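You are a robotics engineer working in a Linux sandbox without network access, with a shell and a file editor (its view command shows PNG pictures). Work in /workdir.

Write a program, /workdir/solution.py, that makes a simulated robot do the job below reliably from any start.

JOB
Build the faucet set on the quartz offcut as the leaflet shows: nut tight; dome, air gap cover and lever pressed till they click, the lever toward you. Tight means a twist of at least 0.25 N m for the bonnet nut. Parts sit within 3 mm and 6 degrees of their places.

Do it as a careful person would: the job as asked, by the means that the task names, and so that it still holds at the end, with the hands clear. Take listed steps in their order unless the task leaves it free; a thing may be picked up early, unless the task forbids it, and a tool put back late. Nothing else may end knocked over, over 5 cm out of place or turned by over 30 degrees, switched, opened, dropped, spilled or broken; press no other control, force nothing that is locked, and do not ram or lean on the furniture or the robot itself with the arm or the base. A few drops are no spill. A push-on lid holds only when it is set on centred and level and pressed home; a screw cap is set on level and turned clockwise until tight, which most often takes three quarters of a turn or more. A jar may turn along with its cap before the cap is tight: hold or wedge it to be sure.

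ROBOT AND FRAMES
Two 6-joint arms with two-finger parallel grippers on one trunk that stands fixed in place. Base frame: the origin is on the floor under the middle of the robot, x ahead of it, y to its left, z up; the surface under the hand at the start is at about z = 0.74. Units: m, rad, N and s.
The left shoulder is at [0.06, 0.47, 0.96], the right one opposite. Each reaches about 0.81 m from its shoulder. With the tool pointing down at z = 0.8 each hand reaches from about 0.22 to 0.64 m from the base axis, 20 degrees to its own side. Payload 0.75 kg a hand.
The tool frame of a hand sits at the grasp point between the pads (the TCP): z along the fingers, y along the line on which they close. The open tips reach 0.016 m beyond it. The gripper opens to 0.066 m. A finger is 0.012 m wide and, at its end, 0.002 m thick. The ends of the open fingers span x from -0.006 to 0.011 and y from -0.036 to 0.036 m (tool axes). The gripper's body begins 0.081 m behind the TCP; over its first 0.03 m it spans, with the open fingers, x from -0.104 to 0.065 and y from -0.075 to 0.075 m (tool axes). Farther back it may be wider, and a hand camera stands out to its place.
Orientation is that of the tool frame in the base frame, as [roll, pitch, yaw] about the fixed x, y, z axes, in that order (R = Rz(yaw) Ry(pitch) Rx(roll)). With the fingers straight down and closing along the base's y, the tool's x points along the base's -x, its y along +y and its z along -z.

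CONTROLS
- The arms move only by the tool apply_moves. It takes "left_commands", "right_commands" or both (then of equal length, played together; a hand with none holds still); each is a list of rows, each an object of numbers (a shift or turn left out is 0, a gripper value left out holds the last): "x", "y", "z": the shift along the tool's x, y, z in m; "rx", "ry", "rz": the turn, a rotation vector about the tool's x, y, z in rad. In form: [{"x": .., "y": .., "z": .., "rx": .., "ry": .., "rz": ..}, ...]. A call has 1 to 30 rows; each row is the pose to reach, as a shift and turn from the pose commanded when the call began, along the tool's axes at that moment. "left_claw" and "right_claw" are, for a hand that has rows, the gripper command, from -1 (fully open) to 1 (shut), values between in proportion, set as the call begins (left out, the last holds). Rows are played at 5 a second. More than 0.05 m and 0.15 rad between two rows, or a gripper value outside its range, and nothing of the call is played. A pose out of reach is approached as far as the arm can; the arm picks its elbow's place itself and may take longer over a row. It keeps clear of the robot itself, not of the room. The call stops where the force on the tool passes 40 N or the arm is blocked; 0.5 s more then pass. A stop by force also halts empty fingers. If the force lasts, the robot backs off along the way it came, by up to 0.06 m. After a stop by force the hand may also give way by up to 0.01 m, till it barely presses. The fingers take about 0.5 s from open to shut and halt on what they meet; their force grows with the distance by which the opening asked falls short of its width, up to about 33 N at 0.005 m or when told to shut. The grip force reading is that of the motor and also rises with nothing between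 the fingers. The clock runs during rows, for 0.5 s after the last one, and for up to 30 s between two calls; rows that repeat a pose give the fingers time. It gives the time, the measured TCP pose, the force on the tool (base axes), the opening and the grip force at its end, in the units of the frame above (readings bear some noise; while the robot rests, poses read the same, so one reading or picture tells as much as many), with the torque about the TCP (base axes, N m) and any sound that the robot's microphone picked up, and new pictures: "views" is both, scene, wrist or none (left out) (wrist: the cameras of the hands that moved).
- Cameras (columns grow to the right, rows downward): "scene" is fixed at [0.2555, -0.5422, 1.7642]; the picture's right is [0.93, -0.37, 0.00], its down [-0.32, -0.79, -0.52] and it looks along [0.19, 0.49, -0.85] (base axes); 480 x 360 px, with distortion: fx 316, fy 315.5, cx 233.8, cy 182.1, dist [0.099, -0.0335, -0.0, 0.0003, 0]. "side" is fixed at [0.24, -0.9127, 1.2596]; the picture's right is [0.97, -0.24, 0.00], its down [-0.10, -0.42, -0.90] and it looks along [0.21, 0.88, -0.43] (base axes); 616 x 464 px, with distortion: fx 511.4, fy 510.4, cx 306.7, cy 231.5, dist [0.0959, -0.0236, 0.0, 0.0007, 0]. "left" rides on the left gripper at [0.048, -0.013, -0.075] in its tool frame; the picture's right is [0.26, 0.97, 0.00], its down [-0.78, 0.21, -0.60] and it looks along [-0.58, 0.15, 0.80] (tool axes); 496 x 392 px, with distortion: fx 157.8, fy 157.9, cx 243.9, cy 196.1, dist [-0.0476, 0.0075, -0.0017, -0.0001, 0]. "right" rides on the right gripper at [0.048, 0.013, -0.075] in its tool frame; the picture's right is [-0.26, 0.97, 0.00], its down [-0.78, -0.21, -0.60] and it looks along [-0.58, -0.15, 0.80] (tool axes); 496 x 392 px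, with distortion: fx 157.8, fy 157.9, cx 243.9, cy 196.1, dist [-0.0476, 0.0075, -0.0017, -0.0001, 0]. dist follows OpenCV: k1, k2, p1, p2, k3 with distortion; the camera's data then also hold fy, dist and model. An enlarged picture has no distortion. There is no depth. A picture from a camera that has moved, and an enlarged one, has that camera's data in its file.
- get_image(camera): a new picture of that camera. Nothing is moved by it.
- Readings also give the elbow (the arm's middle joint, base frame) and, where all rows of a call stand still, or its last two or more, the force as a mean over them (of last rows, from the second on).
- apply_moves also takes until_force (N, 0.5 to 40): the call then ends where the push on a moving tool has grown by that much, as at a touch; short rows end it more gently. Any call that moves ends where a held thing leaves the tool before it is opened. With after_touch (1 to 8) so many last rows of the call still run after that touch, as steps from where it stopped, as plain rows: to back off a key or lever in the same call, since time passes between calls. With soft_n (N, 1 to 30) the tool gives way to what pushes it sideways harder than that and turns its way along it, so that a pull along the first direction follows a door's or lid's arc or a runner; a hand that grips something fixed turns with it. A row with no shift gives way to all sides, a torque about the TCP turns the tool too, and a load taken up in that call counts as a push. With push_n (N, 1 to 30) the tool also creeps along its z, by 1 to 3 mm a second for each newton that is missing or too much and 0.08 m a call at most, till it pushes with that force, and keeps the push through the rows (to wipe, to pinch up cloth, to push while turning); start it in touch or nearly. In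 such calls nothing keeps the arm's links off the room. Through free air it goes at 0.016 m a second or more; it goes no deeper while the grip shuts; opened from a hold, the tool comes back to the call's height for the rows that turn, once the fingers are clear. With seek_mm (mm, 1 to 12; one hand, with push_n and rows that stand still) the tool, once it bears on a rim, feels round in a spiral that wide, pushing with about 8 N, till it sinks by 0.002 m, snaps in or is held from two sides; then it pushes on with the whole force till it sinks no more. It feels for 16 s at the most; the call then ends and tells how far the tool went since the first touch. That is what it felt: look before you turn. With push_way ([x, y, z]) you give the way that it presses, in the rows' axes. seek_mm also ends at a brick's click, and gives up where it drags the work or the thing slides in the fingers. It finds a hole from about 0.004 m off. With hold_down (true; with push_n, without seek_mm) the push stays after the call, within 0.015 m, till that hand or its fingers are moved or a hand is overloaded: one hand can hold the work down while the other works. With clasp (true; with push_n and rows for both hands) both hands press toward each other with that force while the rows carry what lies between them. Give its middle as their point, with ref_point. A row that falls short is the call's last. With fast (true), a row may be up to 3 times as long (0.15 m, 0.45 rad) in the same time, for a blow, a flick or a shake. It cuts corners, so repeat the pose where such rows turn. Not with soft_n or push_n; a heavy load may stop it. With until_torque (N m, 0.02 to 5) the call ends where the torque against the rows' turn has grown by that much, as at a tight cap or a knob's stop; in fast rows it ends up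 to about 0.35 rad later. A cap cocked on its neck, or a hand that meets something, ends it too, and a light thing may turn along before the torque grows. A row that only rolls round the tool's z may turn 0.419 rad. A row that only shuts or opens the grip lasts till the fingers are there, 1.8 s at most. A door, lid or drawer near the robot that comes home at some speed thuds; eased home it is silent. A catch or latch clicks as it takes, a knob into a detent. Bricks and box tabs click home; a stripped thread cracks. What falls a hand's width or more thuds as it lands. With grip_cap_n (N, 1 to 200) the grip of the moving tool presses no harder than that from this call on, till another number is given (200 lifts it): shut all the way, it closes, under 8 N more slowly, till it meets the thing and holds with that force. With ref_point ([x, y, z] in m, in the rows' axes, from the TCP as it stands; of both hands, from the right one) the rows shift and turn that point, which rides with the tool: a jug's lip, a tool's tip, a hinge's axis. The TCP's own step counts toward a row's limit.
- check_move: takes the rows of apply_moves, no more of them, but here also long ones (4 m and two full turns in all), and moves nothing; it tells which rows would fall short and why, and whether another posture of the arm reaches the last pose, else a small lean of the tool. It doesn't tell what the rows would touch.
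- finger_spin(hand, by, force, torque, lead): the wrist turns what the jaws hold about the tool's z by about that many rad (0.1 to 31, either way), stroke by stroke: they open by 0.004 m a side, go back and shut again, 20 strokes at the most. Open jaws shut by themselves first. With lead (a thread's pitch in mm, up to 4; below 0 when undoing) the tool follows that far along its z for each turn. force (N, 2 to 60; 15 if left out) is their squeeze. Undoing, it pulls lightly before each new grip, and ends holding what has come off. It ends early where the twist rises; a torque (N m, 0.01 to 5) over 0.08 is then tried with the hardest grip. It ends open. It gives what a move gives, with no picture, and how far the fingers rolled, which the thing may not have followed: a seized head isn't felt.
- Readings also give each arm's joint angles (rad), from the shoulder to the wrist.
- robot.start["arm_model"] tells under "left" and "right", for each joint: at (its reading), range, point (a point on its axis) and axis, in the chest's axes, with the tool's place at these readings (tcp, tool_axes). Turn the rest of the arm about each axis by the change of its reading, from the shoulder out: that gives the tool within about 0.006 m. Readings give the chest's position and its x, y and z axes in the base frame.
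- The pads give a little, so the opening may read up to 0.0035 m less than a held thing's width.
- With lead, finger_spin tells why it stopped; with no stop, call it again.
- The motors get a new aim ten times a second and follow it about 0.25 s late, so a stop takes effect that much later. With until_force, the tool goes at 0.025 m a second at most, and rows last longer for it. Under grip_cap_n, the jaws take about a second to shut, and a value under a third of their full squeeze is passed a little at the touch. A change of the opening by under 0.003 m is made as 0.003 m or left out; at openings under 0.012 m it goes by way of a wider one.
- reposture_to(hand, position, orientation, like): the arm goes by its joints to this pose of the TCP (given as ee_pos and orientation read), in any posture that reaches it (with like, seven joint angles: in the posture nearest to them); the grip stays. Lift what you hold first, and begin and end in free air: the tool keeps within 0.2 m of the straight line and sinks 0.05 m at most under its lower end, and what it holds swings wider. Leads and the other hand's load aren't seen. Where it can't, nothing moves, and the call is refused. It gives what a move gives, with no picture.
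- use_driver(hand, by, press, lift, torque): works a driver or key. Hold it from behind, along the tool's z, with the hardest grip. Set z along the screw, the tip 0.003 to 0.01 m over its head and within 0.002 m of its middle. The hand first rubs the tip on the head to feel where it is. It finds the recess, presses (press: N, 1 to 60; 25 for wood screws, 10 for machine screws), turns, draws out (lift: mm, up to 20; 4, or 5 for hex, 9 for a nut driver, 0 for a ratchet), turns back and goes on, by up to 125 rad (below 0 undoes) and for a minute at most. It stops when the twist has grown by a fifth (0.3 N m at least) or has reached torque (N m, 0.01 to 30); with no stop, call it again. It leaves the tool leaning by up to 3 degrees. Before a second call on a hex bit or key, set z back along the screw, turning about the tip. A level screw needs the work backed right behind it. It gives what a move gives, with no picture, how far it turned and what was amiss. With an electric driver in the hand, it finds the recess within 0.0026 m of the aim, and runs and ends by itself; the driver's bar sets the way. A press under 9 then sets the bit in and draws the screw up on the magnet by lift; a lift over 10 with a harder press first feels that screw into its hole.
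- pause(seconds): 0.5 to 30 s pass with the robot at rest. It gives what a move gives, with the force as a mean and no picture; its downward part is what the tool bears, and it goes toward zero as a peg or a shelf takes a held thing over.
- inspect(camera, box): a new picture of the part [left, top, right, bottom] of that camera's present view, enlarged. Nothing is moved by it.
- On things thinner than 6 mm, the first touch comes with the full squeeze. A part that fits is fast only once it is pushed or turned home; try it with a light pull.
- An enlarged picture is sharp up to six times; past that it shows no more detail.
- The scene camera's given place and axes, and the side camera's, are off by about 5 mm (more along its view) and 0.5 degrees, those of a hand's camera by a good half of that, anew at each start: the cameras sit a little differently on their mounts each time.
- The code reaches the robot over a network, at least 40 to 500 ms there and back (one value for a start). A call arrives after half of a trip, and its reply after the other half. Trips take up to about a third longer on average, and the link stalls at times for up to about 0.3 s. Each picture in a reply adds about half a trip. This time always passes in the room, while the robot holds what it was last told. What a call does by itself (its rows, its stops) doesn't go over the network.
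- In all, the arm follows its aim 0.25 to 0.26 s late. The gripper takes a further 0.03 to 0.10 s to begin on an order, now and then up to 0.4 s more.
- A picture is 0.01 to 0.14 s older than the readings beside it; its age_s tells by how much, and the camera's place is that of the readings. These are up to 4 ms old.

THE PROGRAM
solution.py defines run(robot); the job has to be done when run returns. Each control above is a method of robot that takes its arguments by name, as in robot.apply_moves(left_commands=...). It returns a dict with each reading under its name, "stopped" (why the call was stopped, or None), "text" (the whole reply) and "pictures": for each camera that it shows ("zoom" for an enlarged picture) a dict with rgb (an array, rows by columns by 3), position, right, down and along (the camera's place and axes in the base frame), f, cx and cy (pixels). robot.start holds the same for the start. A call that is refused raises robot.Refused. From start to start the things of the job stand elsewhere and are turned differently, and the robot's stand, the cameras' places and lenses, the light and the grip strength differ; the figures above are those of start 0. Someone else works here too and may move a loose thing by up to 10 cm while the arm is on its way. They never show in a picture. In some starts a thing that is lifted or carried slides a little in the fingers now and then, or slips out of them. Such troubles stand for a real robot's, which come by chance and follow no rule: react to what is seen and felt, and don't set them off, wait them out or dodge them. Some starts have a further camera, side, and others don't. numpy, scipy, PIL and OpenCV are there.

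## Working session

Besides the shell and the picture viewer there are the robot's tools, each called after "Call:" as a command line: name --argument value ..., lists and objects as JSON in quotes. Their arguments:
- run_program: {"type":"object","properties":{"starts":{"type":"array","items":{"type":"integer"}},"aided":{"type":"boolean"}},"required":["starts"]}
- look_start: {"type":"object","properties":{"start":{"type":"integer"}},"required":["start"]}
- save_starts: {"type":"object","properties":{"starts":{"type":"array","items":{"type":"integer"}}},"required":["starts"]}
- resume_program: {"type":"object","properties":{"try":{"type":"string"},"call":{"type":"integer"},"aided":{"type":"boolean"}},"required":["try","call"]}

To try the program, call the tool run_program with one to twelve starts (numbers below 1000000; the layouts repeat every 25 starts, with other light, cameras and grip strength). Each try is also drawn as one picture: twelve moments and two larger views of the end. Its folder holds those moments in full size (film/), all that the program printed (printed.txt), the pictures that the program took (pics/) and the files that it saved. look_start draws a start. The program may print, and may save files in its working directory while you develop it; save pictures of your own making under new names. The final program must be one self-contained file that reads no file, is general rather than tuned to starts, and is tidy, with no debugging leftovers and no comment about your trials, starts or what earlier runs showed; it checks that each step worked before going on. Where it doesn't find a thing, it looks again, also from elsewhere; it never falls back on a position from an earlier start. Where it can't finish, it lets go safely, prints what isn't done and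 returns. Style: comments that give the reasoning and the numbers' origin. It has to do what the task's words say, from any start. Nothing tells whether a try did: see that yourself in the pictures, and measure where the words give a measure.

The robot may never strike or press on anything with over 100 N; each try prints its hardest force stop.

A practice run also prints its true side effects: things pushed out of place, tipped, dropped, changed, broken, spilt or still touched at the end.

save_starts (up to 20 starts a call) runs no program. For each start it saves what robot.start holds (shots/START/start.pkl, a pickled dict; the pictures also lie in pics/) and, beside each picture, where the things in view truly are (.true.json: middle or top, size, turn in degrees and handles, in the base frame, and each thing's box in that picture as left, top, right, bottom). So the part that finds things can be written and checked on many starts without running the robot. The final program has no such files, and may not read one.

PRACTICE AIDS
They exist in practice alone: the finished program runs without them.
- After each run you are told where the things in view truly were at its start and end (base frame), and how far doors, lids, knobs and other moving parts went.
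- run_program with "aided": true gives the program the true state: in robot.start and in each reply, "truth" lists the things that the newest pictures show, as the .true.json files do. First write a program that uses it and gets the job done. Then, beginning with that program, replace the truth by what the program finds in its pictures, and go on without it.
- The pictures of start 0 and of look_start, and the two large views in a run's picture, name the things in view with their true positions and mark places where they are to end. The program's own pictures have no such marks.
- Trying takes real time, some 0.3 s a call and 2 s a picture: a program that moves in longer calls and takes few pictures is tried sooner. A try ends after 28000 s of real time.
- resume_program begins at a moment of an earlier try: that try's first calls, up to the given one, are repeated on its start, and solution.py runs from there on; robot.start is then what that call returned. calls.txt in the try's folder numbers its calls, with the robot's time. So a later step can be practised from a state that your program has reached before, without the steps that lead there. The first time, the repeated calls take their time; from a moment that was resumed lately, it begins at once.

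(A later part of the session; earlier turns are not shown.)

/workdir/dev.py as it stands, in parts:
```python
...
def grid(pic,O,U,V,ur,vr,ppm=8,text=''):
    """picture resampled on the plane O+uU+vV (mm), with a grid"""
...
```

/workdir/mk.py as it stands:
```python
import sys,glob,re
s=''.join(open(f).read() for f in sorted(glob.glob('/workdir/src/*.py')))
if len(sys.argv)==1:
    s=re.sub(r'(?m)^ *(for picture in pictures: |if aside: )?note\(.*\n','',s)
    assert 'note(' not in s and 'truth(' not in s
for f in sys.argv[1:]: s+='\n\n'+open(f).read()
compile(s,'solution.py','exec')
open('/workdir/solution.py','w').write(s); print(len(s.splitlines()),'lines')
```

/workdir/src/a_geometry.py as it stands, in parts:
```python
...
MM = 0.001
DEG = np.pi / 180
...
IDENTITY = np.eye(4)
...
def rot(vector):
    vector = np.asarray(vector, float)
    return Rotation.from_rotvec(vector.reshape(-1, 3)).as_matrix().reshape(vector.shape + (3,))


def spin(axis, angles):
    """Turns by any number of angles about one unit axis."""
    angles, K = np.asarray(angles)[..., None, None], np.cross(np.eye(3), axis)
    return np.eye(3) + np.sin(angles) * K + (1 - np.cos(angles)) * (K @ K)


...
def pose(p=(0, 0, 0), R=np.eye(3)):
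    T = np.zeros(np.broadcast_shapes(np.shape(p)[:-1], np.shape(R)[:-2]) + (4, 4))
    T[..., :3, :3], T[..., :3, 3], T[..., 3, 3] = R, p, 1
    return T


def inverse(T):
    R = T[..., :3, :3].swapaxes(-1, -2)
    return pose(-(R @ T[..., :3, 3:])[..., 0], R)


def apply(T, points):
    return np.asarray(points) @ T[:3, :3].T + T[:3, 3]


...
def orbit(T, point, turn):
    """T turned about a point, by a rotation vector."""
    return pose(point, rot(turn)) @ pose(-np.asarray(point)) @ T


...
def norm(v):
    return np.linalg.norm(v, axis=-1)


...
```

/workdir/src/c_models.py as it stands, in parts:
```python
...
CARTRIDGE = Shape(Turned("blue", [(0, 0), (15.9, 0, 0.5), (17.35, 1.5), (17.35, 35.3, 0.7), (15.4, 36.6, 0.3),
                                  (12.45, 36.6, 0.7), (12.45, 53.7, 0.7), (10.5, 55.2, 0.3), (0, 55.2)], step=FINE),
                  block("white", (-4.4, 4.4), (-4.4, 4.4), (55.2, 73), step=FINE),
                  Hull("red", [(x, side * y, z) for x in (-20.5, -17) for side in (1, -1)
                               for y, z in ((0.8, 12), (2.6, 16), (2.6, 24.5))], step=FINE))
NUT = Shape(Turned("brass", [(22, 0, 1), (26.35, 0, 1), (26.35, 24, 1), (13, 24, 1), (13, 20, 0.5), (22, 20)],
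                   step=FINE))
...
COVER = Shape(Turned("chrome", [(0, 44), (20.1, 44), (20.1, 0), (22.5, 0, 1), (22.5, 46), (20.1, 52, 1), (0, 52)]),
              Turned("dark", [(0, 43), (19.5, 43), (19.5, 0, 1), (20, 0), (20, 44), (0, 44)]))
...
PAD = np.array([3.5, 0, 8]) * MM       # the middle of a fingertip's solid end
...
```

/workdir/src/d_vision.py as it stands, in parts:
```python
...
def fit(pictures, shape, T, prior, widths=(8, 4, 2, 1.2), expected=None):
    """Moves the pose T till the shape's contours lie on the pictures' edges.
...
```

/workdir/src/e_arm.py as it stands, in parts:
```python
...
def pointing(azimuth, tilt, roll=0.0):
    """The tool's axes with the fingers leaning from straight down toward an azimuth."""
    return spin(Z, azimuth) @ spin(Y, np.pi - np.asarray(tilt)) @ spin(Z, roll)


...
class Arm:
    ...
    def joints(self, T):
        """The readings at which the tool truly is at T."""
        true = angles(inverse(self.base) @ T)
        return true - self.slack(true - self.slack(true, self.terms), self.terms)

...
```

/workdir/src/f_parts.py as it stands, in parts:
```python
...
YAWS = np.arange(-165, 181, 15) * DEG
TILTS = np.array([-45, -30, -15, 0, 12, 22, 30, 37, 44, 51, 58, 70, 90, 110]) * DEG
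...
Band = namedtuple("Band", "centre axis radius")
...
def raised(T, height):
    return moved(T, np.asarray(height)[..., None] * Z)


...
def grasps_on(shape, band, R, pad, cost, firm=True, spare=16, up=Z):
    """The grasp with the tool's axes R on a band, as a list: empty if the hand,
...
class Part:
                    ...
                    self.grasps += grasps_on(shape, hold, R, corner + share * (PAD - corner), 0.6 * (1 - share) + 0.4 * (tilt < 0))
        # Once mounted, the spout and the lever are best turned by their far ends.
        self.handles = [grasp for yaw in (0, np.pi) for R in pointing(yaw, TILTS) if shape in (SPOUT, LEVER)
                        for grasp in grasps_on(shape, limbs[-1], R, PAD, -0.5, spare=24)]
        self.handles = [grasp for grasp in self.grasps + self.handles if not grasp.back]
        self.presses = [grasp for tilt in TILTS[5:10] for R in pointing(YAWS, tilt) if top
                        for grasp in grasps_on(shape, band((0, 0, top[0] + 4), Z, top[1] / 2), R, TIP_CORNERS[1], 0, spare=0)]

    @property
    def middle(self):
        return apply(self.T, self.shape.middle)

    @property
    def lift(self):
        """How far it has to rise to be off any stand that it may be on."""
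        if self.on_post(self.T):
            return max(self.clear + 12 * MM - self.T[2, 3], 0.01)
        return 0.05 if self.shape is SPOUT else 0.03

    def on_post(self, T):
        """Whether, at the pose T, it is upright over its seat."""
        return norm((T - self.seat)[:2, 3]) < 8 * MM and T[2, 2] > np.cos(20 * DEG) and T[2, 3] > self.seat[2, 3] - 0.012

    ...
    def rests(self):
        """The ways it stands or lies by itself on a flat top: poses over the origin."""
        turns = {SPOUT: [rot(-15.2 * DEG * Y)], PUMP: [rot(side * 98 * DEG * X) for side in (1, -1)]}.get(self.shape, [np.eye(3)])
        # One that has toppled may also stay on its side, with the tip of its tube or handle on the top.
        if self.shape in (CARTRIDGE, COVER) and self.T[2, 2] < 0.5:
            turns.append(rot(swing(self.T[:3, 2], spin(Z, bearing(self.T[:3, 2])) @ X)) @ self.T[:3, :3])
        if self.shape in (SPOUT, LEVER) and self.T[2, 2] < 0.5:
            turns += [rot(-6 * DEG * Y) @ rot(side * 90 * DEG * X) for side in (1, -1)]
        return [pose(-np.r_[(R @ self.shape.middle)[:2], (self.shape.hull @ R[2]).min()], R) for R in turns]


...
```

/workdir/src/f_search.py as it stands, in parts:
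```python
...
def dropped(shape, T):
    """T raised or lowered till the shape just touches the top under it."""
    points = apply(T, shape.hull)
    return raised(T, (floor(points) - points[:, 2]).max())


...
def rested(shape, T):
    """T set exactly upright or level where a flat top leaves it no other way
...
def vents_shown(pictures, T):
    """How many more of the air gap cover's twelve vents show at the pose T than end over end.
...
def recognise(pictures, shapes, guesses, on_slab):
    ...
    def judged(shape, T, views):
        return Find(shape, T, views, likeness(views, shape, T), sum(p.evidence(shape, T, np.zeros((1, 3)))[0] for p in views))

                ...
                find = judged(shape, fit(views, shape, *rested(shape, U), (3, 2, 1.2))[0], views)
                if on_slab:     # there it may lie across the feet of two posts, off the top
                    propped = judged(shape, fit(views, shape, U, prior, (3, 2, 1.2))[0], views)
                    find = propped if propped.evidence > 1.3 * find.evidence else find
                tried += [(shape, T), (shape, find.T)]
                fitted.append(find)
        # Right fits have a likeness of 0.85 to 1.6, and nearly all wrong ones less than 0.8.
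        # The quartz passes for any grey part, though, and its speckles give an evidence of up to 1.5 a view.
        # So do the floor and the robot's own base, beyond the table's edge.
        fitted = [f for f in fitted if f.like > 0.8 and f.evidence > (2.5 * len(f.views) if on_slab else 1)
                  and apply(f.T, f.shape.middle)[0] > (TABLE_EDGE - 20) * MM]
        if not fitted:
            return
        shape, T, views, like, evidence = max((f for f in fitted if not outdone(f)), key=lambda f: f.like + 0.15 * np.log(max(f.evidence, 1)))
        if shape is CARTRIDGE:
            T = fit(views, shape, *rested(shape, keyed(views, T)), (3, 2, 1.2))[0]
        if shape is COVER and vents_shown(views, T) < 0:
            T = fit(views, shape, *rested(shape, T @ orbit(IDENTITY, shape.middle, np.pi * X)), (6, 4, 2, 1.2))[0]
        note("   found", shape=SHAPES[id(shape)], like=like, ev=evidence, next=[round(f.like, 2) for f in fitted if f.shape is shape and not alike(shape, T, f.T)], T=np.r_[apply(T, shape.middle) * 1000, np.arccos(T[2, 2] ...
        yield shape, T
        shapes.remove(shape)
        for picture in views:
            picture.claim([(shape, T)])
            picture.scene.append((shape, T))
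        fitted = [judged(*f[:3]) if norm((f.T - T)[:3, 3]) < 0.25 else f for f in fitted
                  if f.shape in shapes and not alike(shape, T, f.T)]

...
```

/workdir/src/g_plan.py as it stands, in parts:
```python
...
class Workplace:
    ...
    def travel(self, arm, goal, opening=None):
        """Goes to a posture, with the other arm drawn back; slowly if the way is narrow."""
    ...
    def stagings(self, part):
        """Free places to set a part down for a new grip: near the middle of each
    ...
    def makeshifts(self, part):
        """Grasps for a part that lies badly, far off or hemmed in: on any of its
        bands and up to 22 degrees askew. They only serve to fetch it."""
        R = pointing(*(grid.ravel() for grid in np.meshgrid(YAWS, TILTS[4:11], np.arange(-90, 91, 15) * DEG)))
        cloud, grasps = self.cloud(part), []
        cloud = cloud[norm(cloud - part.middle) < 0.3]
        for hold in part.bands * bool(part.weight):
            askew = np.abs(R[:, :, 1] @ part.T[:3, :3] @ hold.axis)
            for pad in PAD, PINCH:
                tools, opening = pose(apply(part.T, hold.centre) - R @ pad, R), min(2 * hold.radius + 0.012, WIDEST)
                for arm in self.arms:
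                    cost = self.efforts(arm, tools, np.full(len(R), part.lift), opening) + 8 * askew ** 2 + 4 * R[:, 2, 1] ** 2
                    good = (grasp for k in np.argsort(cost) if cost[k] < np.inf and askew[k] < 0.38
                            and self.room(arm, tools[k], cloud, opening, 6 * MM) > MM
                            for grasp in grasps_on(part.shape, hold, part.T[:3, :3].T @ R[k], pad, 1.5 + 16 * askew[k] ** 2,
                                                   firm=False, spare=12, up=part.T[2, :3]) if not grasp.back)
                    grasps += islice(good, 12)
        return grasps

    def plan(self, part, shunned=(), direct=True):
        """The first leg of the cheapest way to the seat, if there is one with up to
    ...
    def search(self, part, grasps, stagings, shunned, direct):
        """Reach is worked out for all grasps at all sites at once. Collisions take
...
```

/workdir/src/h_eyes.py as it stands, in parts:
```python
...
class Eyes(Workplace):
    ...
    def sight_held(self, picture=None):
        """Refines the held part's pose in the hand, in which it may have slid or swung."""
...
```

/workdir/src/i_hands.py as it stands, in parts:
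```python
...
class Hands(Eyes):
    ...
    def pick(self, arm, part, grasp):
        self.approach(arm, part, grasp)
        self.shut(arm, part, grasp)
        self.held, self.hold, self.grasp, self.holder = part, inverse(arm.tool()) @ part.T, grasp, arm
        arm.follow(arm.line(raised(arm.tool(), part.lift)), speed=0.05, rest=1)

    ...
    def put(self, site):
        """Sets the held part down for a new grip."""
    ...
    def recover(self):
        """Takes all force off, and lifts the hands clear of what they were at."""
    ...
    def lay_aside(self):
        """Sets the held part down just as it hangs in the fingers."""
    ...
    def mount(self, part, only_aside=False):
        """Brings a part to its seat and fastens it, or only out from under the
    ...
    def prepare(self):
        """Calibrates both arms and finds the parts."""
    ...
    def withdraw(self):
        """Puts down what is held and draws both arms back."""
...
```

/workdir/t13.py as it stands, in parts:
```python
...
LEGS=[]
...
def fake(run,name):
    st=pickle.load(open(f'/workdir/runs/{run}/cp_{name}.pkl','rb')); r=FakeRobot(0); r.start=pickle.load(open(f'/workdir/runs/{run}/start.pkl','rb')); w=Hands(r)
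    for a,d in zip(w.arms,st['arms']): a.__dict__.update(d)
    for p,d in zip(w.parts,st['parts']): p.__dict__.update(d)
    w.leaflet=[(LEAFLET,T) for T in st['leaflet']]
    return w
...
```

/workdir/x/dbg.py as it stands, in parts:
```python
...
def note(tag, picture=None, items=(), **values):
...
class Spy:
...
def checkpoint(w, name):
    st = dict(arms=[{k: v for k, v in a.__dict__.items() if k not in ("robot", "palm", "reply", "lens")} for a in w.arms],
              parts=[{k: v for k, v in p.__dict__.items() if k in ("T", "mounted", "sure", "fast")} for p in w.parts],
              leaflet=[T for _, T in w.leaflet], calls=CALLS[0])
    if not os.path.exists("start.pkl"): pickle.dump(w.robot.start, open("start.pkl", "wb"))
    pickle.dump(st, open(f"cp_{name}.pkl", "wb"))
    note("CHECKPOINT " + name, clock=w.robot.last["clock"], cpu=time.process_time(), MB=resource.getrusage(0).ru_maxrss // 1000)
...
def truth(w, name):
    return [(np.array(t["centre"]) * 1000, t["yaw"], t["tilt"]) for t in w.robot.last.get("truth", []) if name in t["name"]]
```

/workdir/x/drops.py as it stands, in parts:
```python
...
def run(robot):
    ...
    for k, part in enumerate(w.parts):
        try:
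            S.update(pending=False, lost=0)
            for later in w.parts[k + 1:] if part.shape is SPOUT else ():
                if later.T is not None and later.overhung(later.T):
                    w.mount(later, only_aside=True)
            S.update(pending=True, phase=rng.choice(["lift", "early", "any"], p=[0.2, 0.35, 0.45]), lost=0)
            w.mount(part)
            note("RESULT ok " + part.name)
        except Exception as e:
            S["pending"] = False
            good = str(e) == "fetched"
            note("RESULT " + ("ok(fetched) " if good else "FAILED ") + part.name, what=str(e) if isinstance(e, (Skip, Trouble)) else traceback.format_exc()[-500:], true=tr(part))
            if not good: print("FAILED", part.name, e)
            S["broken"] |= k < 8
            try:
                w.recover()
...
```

View /workdir/v/a.png

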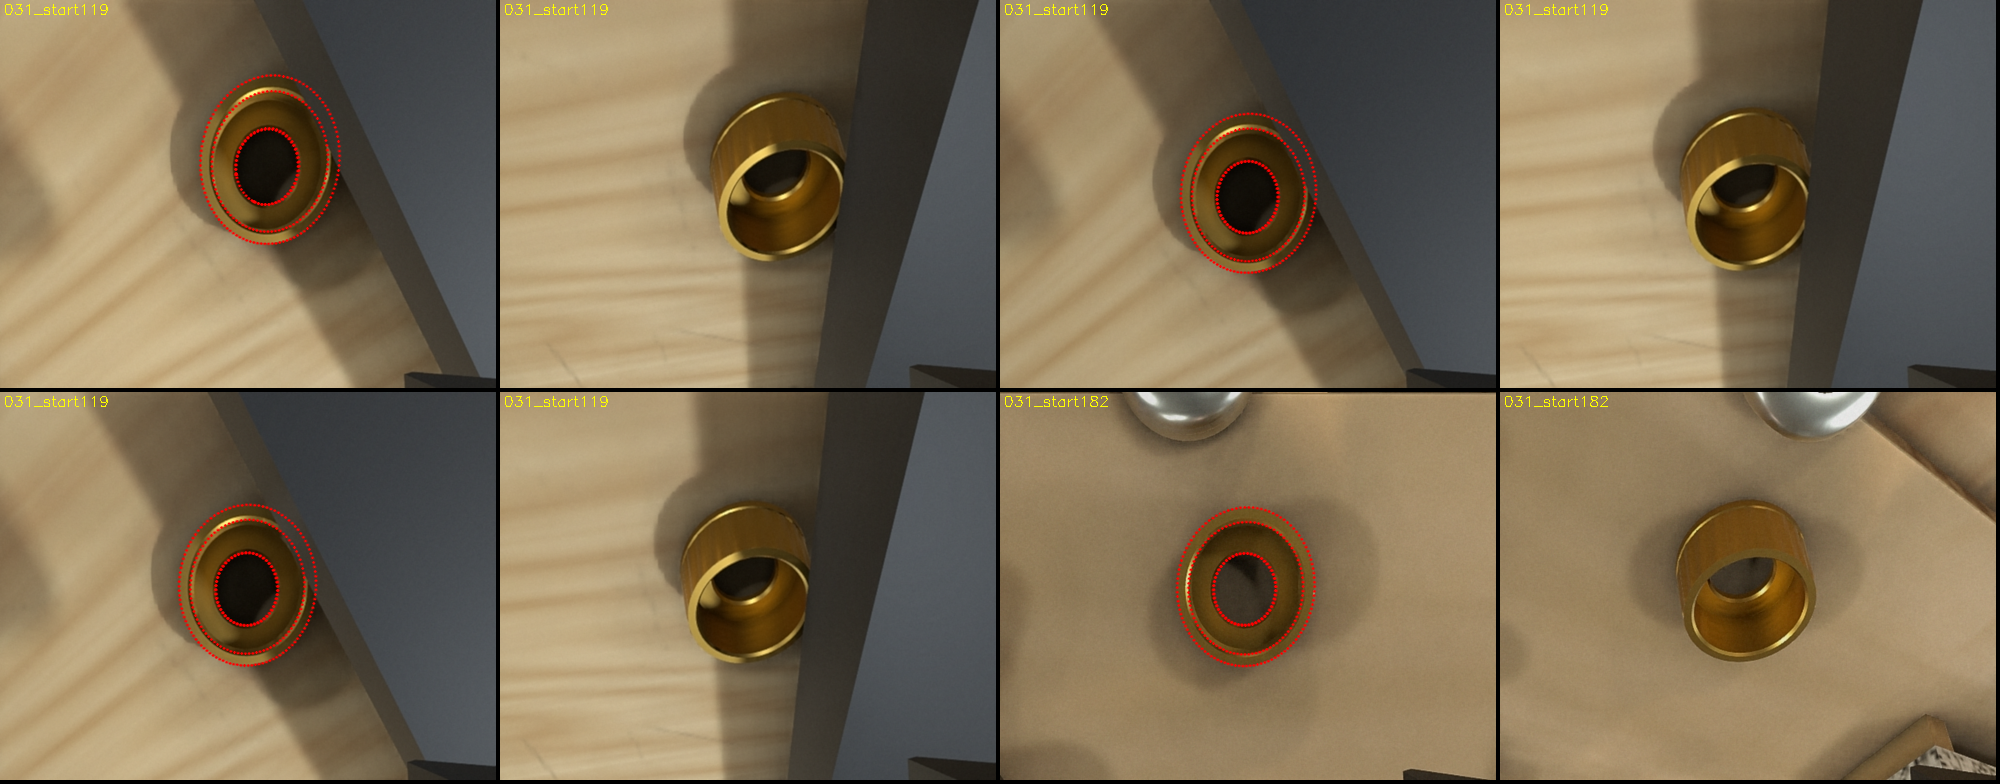

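```bash
cd /workdir; python - <<'E'
def sub(f,a,b):
    s=open(f).read(); assert s.count(a)==1,(f,a,s.count(a)); open(f,'w').write(s.replace(a,b))
sub('src/f_search.py','''        if shape is COVER and vents_shown(views, T) < 0:
            T = fit(views, shape, *rested(shape, T @ orbit(IDENTITY, shape.middle, np.pi * X)), (6, 4, 2, 1.2))[0]
''','''        if shape in (NUT, COVER):       # these have the same outline end over end
            U = fit(views, shape, *rested(shape, T @ orbit(IDENTITY, shape.middle, np.pi * X)), (6, 4, 2, 1.2))[0]
            T = U if (judged(shape, U, views).evidence > evidence if shape is NUT else vents_shown(views, T) < 0) else T
''')
sub('src/f_search.py','''        # So do the floor and the robot's own base, beyond the table's edge.
''','''        # The robot's own base passes for one too.
''')
sub('src/f_parts.py','''        if self.shape in (CARTRIDGE, COVER) and self.T[2, 2] < 0.5:
            turns.append(''','''        if self.upended:
            turns += list(rot(90 * DEG * Y) @ spin(Z, YAWS))
        elif self.shape in (CARTRIDGE, COVER) and self.T[2, 2] < 0.5:
            turns.append(''')
sub('src/f_parts.py','''    def on_post(self, T):''','''    @property
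    def upended(self):
        """Whether it stands on its head, and is one that can be turned over by way of its side."""
        return self.shape in (NUT, COVER) and self.T[2, 2] < -0.5

    def on_post(self, T):''')
sub('src/g_plan.py','''        R = pointing(*(grid.ravel() for grid in np.meshgrid(YAWS, TILTS[4:11], np.arange(-90, 91, 15) * DEG)))
''','''        if part.upended:
            # Near the table the hand can lean from 40 degrees one way to 55 the other: just enough for a quarter turn.
            hold = Band(part.shape.middle, Z, part.bands[0].radius)
            return [grasp for tilt in (122, 129, 136, 143, -129, -136, -143) for R in pointing(YAWS, tilt * DEG)
                    for grasp in grasps_on(part.shape, hold, R, PAD, 0, firm=False, spare=12, up=-Z)]
        R = pointing(*(grid.ravel() for grid in np.meshgrid(YAWS, TILTS[4:11], np.arange(-90, 91, 15) * DEG)))
''')
E
cat > t60.py <<'E'
from t13 import *
import resource
for run,cp,k,mid in [('031_start101','fail8',8,(22.3,376.5)),('031_start222','fail8',8,(206.8,-448.3)),('031_start221','fail8',8,(237,-367.5)),('031_start186','done4',5,(-179,-194)),('031_start221','done4',5,(7,-215)),('031_start221','done4',5,(-30,-240)),('031_start101','done7',8,(160,100))]:
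    w=fake(run,cp); p=w.parts[k]; R=rot(np.pi*X)@spin(Z,0.4)
    p.T=dropped(p.shape,pose(np.r_[mid,-30]*MM-R@p.shape.middle,R)); LEGS.clear(); t=time.time()
    leg=w.plan(p); print(run,p.name,mid,f'{time.time()-t:.0f}s',resource.getrusage(0).ru_maxrss//1000,'MB',[[tuple(float(x) if isinstance(x,np.floating) else x for x in l) for l in L] for L in LEGS[-1:]])
E
timeout 560 python t60.py
```

```text
031_start101 air gap cover (22.3, 376.5) 37s 490 MB [[('left', 'makeshift', 44, 45, [-182.0, 413.0], -60, 0.2, 0.3), ('left', '', 31, 58, [0.0, 95.0], -14, 0.1, 0.8)]]
031_start222 air gap cover (206.8, -448.3) 29s 490 MB [[('right', 'makeshift', 36, 53, [-40.0, -334.0], 0, 0.2, 0.4), ('right', '', 31, 58, [0.0, 95.0], 75, 0.2, 0.8)]]
031_start221 air gap cover (237, -367.5) 33s 490 MB [[('right', 'makeshift', 50, 39, [-212.0, -175.0], 14, 0.7, 0.2), ('right', '', 31, 58, [0.0, 95.0], 45, 0.1, 0.7)]]Traceback (most recent call last):
  File "/workdir/t60.py", line 4, in <module>
    w=fake(run,cp); p=w.parts[k]; R=rot(np.pi*X)@spin(Z,0.4)
  File "/workdir/t13.py", line 8, in fake
    st=pickle.load(open(f'/workdir/runs/{run}/cp_{name}.pkl','rb')); r=FakeRobot(0); r.start=pickle.load(open(f'/workdir/runs/{run}/start.pkl','rb')); w=Hands(r)
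                   ~~~~^^^^^^^^^^^^^^^^^^^^^^^^^^^^^^^^^^^^^^^^^^^
FileNotFoundError: [Errno 2] No such file or directory: '/workdir/runs/031_start186/cp_done4.pkl'
```

```bash
cd /workdir; cat > x/upend.py <<'E'
import traceback
class Skip(Exception): pass
def run(robot):
    w = Hands(Spy(robot))
    def tr(part): return [(c.round(), y, t) for c, y, t in truth(w, part.name)]
    _insert, _locate = Hands.insert, Hands.locate
    def insert(self, site):
        if self.held.shape is NUT:
            self.travel(self.holder, self.holder.joints(raised(site, self.held.clear + 0.012 - site[2, 3]) @ inverse(self.hold)))
            self.sight_held(); note("AT SEAT", true=tr(self.held)); self.lay_aside(); raise Skip("fetched")
        _insert(self, site)
    def locate(self, part):
        _locate(self, part); note("LOCATED " + part.name, slab=part.middle * 1000, tilt=np.arccos(part.T[2, 2]) / DEG, sure=part.sure, true=tr(part))
    Hands.insert, Hands.locate = insert, locate
    def upend(part):
        seat, over = part.seat, rot(np.pi * X)
        for _ in range(5):
            part.seat = seat
            w.locate(part)
            if part.T[2, 2] < -0.5: return
            T = part.T
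            spots = sorted({tuple(apply(S, part.shape.middle).round(3)) for S in w.stagings(part) if S[2, 2] > 0.9}, key=lambda s: norm(np.array(s) - part.middle))
            part.T = pose(T[:3, 3], over); stag = [S for S in w.stagings(part) if S[2, 2] < 0.5][::5]; grasps = part.grasps + [g._replace(firm=True) for g in w.makeshifts(part)]; part.T = T
            part.seat = dropped(part.shape, pose(np.array(spots[1]) - over @ part.shape.middle, over))
            def only(gs): return [g._replace(firm=g.pose[2, 2] > 0) for g in gs]
            leg = w.search(part, only(grasps), stag, [], True)[1]
            w.pick(leg.arm, part, leg.grasp); w.sight_held()
            w.put(leg.site)
        raise Skip("not upended")
    w.prepare()
    for k in 5, 8:
        part = w.parts[k]; seat = part.seat
        try:
            upend(part); part.seat = seat
            checkpoint(w, f"up{k}")
            w.mount(part); note("RESULT ok " + part.name, true=tr(part))
        except Exception as e:
            part.seat = seat
            note("RESULT " + part.name, what=str(e) if isinstance(e, (Skip, Trouble)) else traceback.format_exc()[-700:], true=tr(part))
            w.recover()
            if w.held: w.lay_aside()
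    w.withdraw()
E
ls runs/031_start186/cp_* runs/031_start221/cp_* | tr '\n' ' '; sed -i "s/for run,cp,k,mid in .*/for run,cp,k,mid in [('031_start186','fail5',5,(-179,-194)),('031_start221','fail5',5,(7,-215)),('031_start221','fail5',5,(-30,-240)),('031_start101','fail8',8,(160,100))]:/" t60.py; timeout 400 python t60.py; python mk.py x/dbg.py x/upend.py
```

```text
runs/031_start186/cp_fail5.pkl runs/031_start186/cp_fail6.pkl runs/031_start186/cp_fail7.pkl runs/031_start186/cp_fail9.pkl runs/031_start221/cp_fail5.pkl runs/031_start221/cp_fail6.pkl runs/031_start221/cp_fail7.pkl runs/031_start221/cp_fail8.pkl 031_start186 nut (-179, -194) 10s 287 MB [[('right', 'makeshift', 36, 53, [-94.0, -210.0], -88, 0.2, 0.3), ('right', '', 45, 44, [0.0, 0.0], -105, 0.3, 0.2)]]
031_start221 nut (7, -215) 16s 318 MB [[('right', 'makeshift', 44, 45, [-108.0, -192.0], 45, 1.1, 0.3), ('right', '', 45, 44, [0.0, 0.0], 45, 0.3, 0.2)]]
031_start221 nut (-30, -240) 12s 318 MB [[('right', 'makeshift', 44, 45, [-108.0, -192.0], 45, 0.2, 0.3), ('right', '', 45, 44, [0.0, 0.0], 90, 0.3, 0.2)]]
031_start101 air gap cover (160, 100) 15s 475 MB []
2449 lines
```

Call:
run_program --starts '[101,119,186,222]' --aided true

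```text
start 101: the program ran to its end; ended at 764 s after 291 calls; force stops 0; side effects: none; picture: runs/032_start101/film.png
truly, at the start (base frame, m): base ring middle [0.5, 0.1, 0.764], turned -90.0 degrees; bearing ring middle [0.5, 0.185, 0.762], turned -90.0 degrees; swivel spout middle [0.647, 0.219, 0.778], turned 154.0 degrees; bearing ring middle [0.5, 0.27, 0.762], turned -90.0 degrees; faucet cartridge middle [0.439, -0.181, 0.788], turned 9.0 degrees; soap pump middle [0.618, -0.388, 0.762], turned 37.0 degrees; bonnet nut middle [0.45, -0.379, 0.764], turned -164.0 degrees; dome cover middle [0.419, -0.462, 0.757], turned -103.0 degrees; faucet lever middle [0.63, -0.317, 0.77], turned 76.0 degrees; air gap cover middle [0.698, -0.498, 0.778], turned 113.0 degrees; quartz offcut middle [0.575, -0.115, 0.817], turned -90.0 degrees; faucet kit board middle [0.585, -0.115, 0.769], turned -90.0 degrees
truly, at the end (base frame, m): base ring middle [0.5, 0.1, 0.764], turned -90.0 degrees; bearing ring middle [0.5, 0.185, 0.762], turned -90.0 degrees; swivel spout middle [0.647, 0.219, 0.778], turned 154.0 degrees; bearing ring middle [0.5, 0.27, 0.762], turned -90.0 degrees; faucet cartridge middle [0.439, -0.181, 0.788], turned 9.0 degrees; soap pump middle [0.618, -0.388, 0.762], turned 37.0 degrees; bonnet nut middle [0.362, -0.319, 0.766], turned -131.0 degrees; dome cover middle [0.419, -0.462, 0.757], turned -103.0 degrees; faucet lever middle [0.63, -0.317, 0.77], turned 76.0 degrees; air gap cover middle [0.574, -0.02, 0.836], turned 59.0 degrees; polishing cloth middle [0.549, 0.425, 0.766], its own corners [[0.607, 0.501, 0.744], [0.565, 0.405, 0.742], [0.454, 0.499, 0.744], [0.65, 0.377, 0.751]], 21% lying open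; purple t-shirt middle [0.537, -0.708, 0.784], its own corners (two of the hem, then the upper outer ends) [[0.545, -0.802, 0.743], [0.519, -0.698, 0.742], [0.666, -0.789, 0.752], [0.478, -0.777, 0.741]], the middle of its top edge [0.569, -0.598, 0.745], 12% lying open

start 119: the program ran to its end; ended at 976 s after 352 calls; force stops 0; side effects: none; picture: runs/032_start119/film.png
truly, at the start (base frame, m): base ring middle [0.45, 0.2, 0.764], turned -90.0 degrees; bearing ring middle [0.45, 0.285, 0.762], turned -90.0 degrees; swivel spout middle [0.557, 0.349, 0.773], turned 166.0 degrees; bearing ring middle [0.45, 0.37, 0.762], turned -90.0 degrees; faucet cartridge middle [0.387, -0.026, 0.788], turned 100.0 degrees; soap pump middle [0.59, -0.327, 0.762], turned -49.0 degrees; bonnet nut middle [0.392, -0.132, 0.764], turned 150.0 degrees; dome cover middle [0.361, -0.358, 0.755], turned -80.0 degrees; faucet lever middle [0.56, -0.217, 0.77], turned 99.0 degrees; air gap cover middle [0.542, -0.383, 0.778], turned 94.0 degrees; quartz offcut middle [0.525, -0.015, 0.817], turned -90.0 degrees; faucet kit board middle [0.535, -0.015, 0.769], turned -90.0 degrees
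truly, at the end (base frame, m): base ring middle [0.45, 0.2, 0.764], turned -90.0 degrees; bearing ring middle [0.45, 0.285, 0.762], turned -90.0 degrees; swivel spout middle [0.557, 0.349, 0.773], turned 166.0 degrees; bearing ring middle [0.45, 0.37, 0.762], turned -90.0 degrees; faucet cartridge middle [0.387, -0.026, 0.788], turned 100.0 degrees; soap pump middle [0.591, -0.328, 0.762], turned -49.0 degrees; bonnet nut middle [0.32, -0.093, 0.752], turned 177.0 degrees; dome cover middle [0.361, -0.358, 0.755], turned -80.0 degrees; faucet lever middle [0.559, -0.217, 0.77], turned 99.0 degrees; air gap cover middle [0.525, 0.08, 0.836], turned -178.0 degrees; purple t-shirt middle [0.487, -0.608, 0.784], its own corners (two of the hem, then the upper outer ends) [[0.495, -0.702, 0.743], [0.469, -0.598, 0.742], [0.616, -0.689, 0.752], [0.428, -0.677, 0.741]], the middle of its top edge [0.519, -0.498, 0.745], 12% lying open; polishing cloth middle [0.499, 0.525, 0.766], its own corners [[0.557, 0.601, 0.744], [0.515, 0.505, 0.742], [0.404, 0.599, 0.744], [0.6, 0.477, 0.751]], 21% lying open

start 186: the program ran to its end; ended at 771 s after 320 calls; force stops 0; side effects: none; picture: runs/032_start186/film.png
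truly, at the start (base frame, m): base ring middle [0.45, 0.1, 0.764], turned -90.0 degrees; bearing ring middle [0.45, 0.185, 0.762], turned -90.0 degrees; swivel spout middle [0.611, 0.188, 0.778], turned 52.0 degrees; bearing ring middle [0.45, 0.27, 0.762], turned -90.0 degrees; faucet cartridge middle [0.407, -0.154, 0.788], turned 0.0 degrees; soap pump middle [0.69, -0.549, 0.757], turned 158.0 degrees; bonnet nut middle [0.368, -0.401, 0.762], turned 92.0 degrees; dome cover middle [0.448, -0.438, 0.759], turned -108.0 degrees; faucet lever middle [0.644, -0.236, 0.77], turned -16.0 degrees; air gap cover middle [0.65, -0.475, 0.778], turned -61.0 degrees; quartz offcut middle [0.525, -0.115, 0.817], turned -90.0 degrees; faucet kit board middle [0.535, -0.115, 0.769], turned -90.0 degrees
truly, at the end (base frame, m): base ring middle [0.45, 0.1, 0.764], turned -90.0 degrees; bearing ring middle [0.45, 0.185, 0.762], turned -90.0 degrees; swivel spout middle [0.611, 0.188, 0.778], turned 52.0 degrees; bearing ring middle [0.45, 0.27, 0.762], turned -90.0 degrees; faucet cartridge middle [0.407, -0.154, 0.788], turned 0.0 degrees; soap pump middle [0.69, -0.549, 0.757], turned 158.0 degrees; bonnet nut middle [0.322, -0.034, 0.752], turned 28.0 degrees; dome cover middle [0.448, -0.438, 0.759], turned -109.0 degrees; faucet lever middle [0.644, -0.236, 0.77], turned -17.0 degrees; air gap cover middle [0.525, -0.02, 0.836], turned -44.0 degrees; polishing cloth middle [0.499, 0.425, 0.766], its own corners [[0.557, 0.501, 0.744], [0.515, 0.405, 0.742], [0.404, 0.499, 0.744], [0.6, 0.377, 0.751]], 21% lying open; purple t-shirt middle [0.487, -0.708, 0.784], its own corners (two of the hem, then the upper outer ends) [[0.495, -0.802, 0.743], [0.469, -0.698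, 0.742], [0.616, -0.789, 0.752], [0.428, -0.777, 0.741]], the middle of its top edge [0.519, -0.598, 0.745], 12% lying open

start 222: the program ran to its end; ended at 1146 s after 443 calls; force stops 0; side effects: none; picture: runs/032_start222/film.png
truly, at the start (base frame, m): base ring middle [0.45, 0.2, 0.764], turned -90.0 degrees; bearing ring middle [0.45, 0.285, 0.762], turned -90.0 degrees; swivel spout middle [0.626, 0.33, 0.773], turned 68.0 degrees; bearing ring middle [0.45, 0.37, 0.762], turned -90.0 degrees; faucet cartridge middle [0.312, -0.191, 0.759], turned 95.0 degrees; soap pump middle [0.729, -0.389, 0.75], turned 71.0 degrees; bonnet nut middle [0.367, -0.123, 0.762], turned -168.0 degrees; dome cover middle [0.441, -0.371, 0.759], turned 85.0 degrees; faucet lever middle [0.605, -0.23, 0.775], turned -90.0 degrees; air gap cover middle [0.609, -0.426, 0.778], turned 115.0 degrees; quartz offcut middle [0.525, -0.015, 0.817], turned -90.0 degrees; faucet kit board middle [0.535, -0.015, 0.769], turned -90.0 degrees
truly, at the end (base frame, m): base ring middle [0.45, 0.2, 0.764], turned -90.0 degrees; bearing ring middle [0.45, 0.285, 0.762], turned -90.0 degrees; swivel spout middle [0.626, 0.33, 0.773], turned 68.0 degrees; bearing ring middle [0.45, 0.37, 0.762], turned -90.0 degrees; faucet cartridge middle [0.312, -0.191, 0.759], turned 95.0 degrees; soap pump middle [0.729, -0.389, 0.75], turned 71.0 degrees; bonnet nut middle [0.32, -0.094, 0.752], turned -146.0 degrees; dome cover middle [0.441, -0.371, 0.759], turned 85.0 degrees; faucet lever middle [0.605, -0.23, 0.775], turned -90.0 degrees; air gap cover middle [0.525, 0.08, 0.836], turned 169.0 degrees; purple t-shirt middle [0.487, -0.608, 0.784], its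 own corners (two of the hem, then the upper outer ends) [[0.495, -0.702, 0.743], [0.469, -0.598, 0.742], [0.616, -0.689, 0.752], [0.428, -0.677, 0.741]], the middle of its top edge [0.519, -0.498, 0.745], 12% lying open; polishing cloth middle [0.499, 0.525, 0.766], its own corners [[0.557, 0.601, 0.744], [0.515, 0.505, 0.742], [0.404, 0.599, 0.744], [0.6, 0.477, 0.751]], 21% lying open
```

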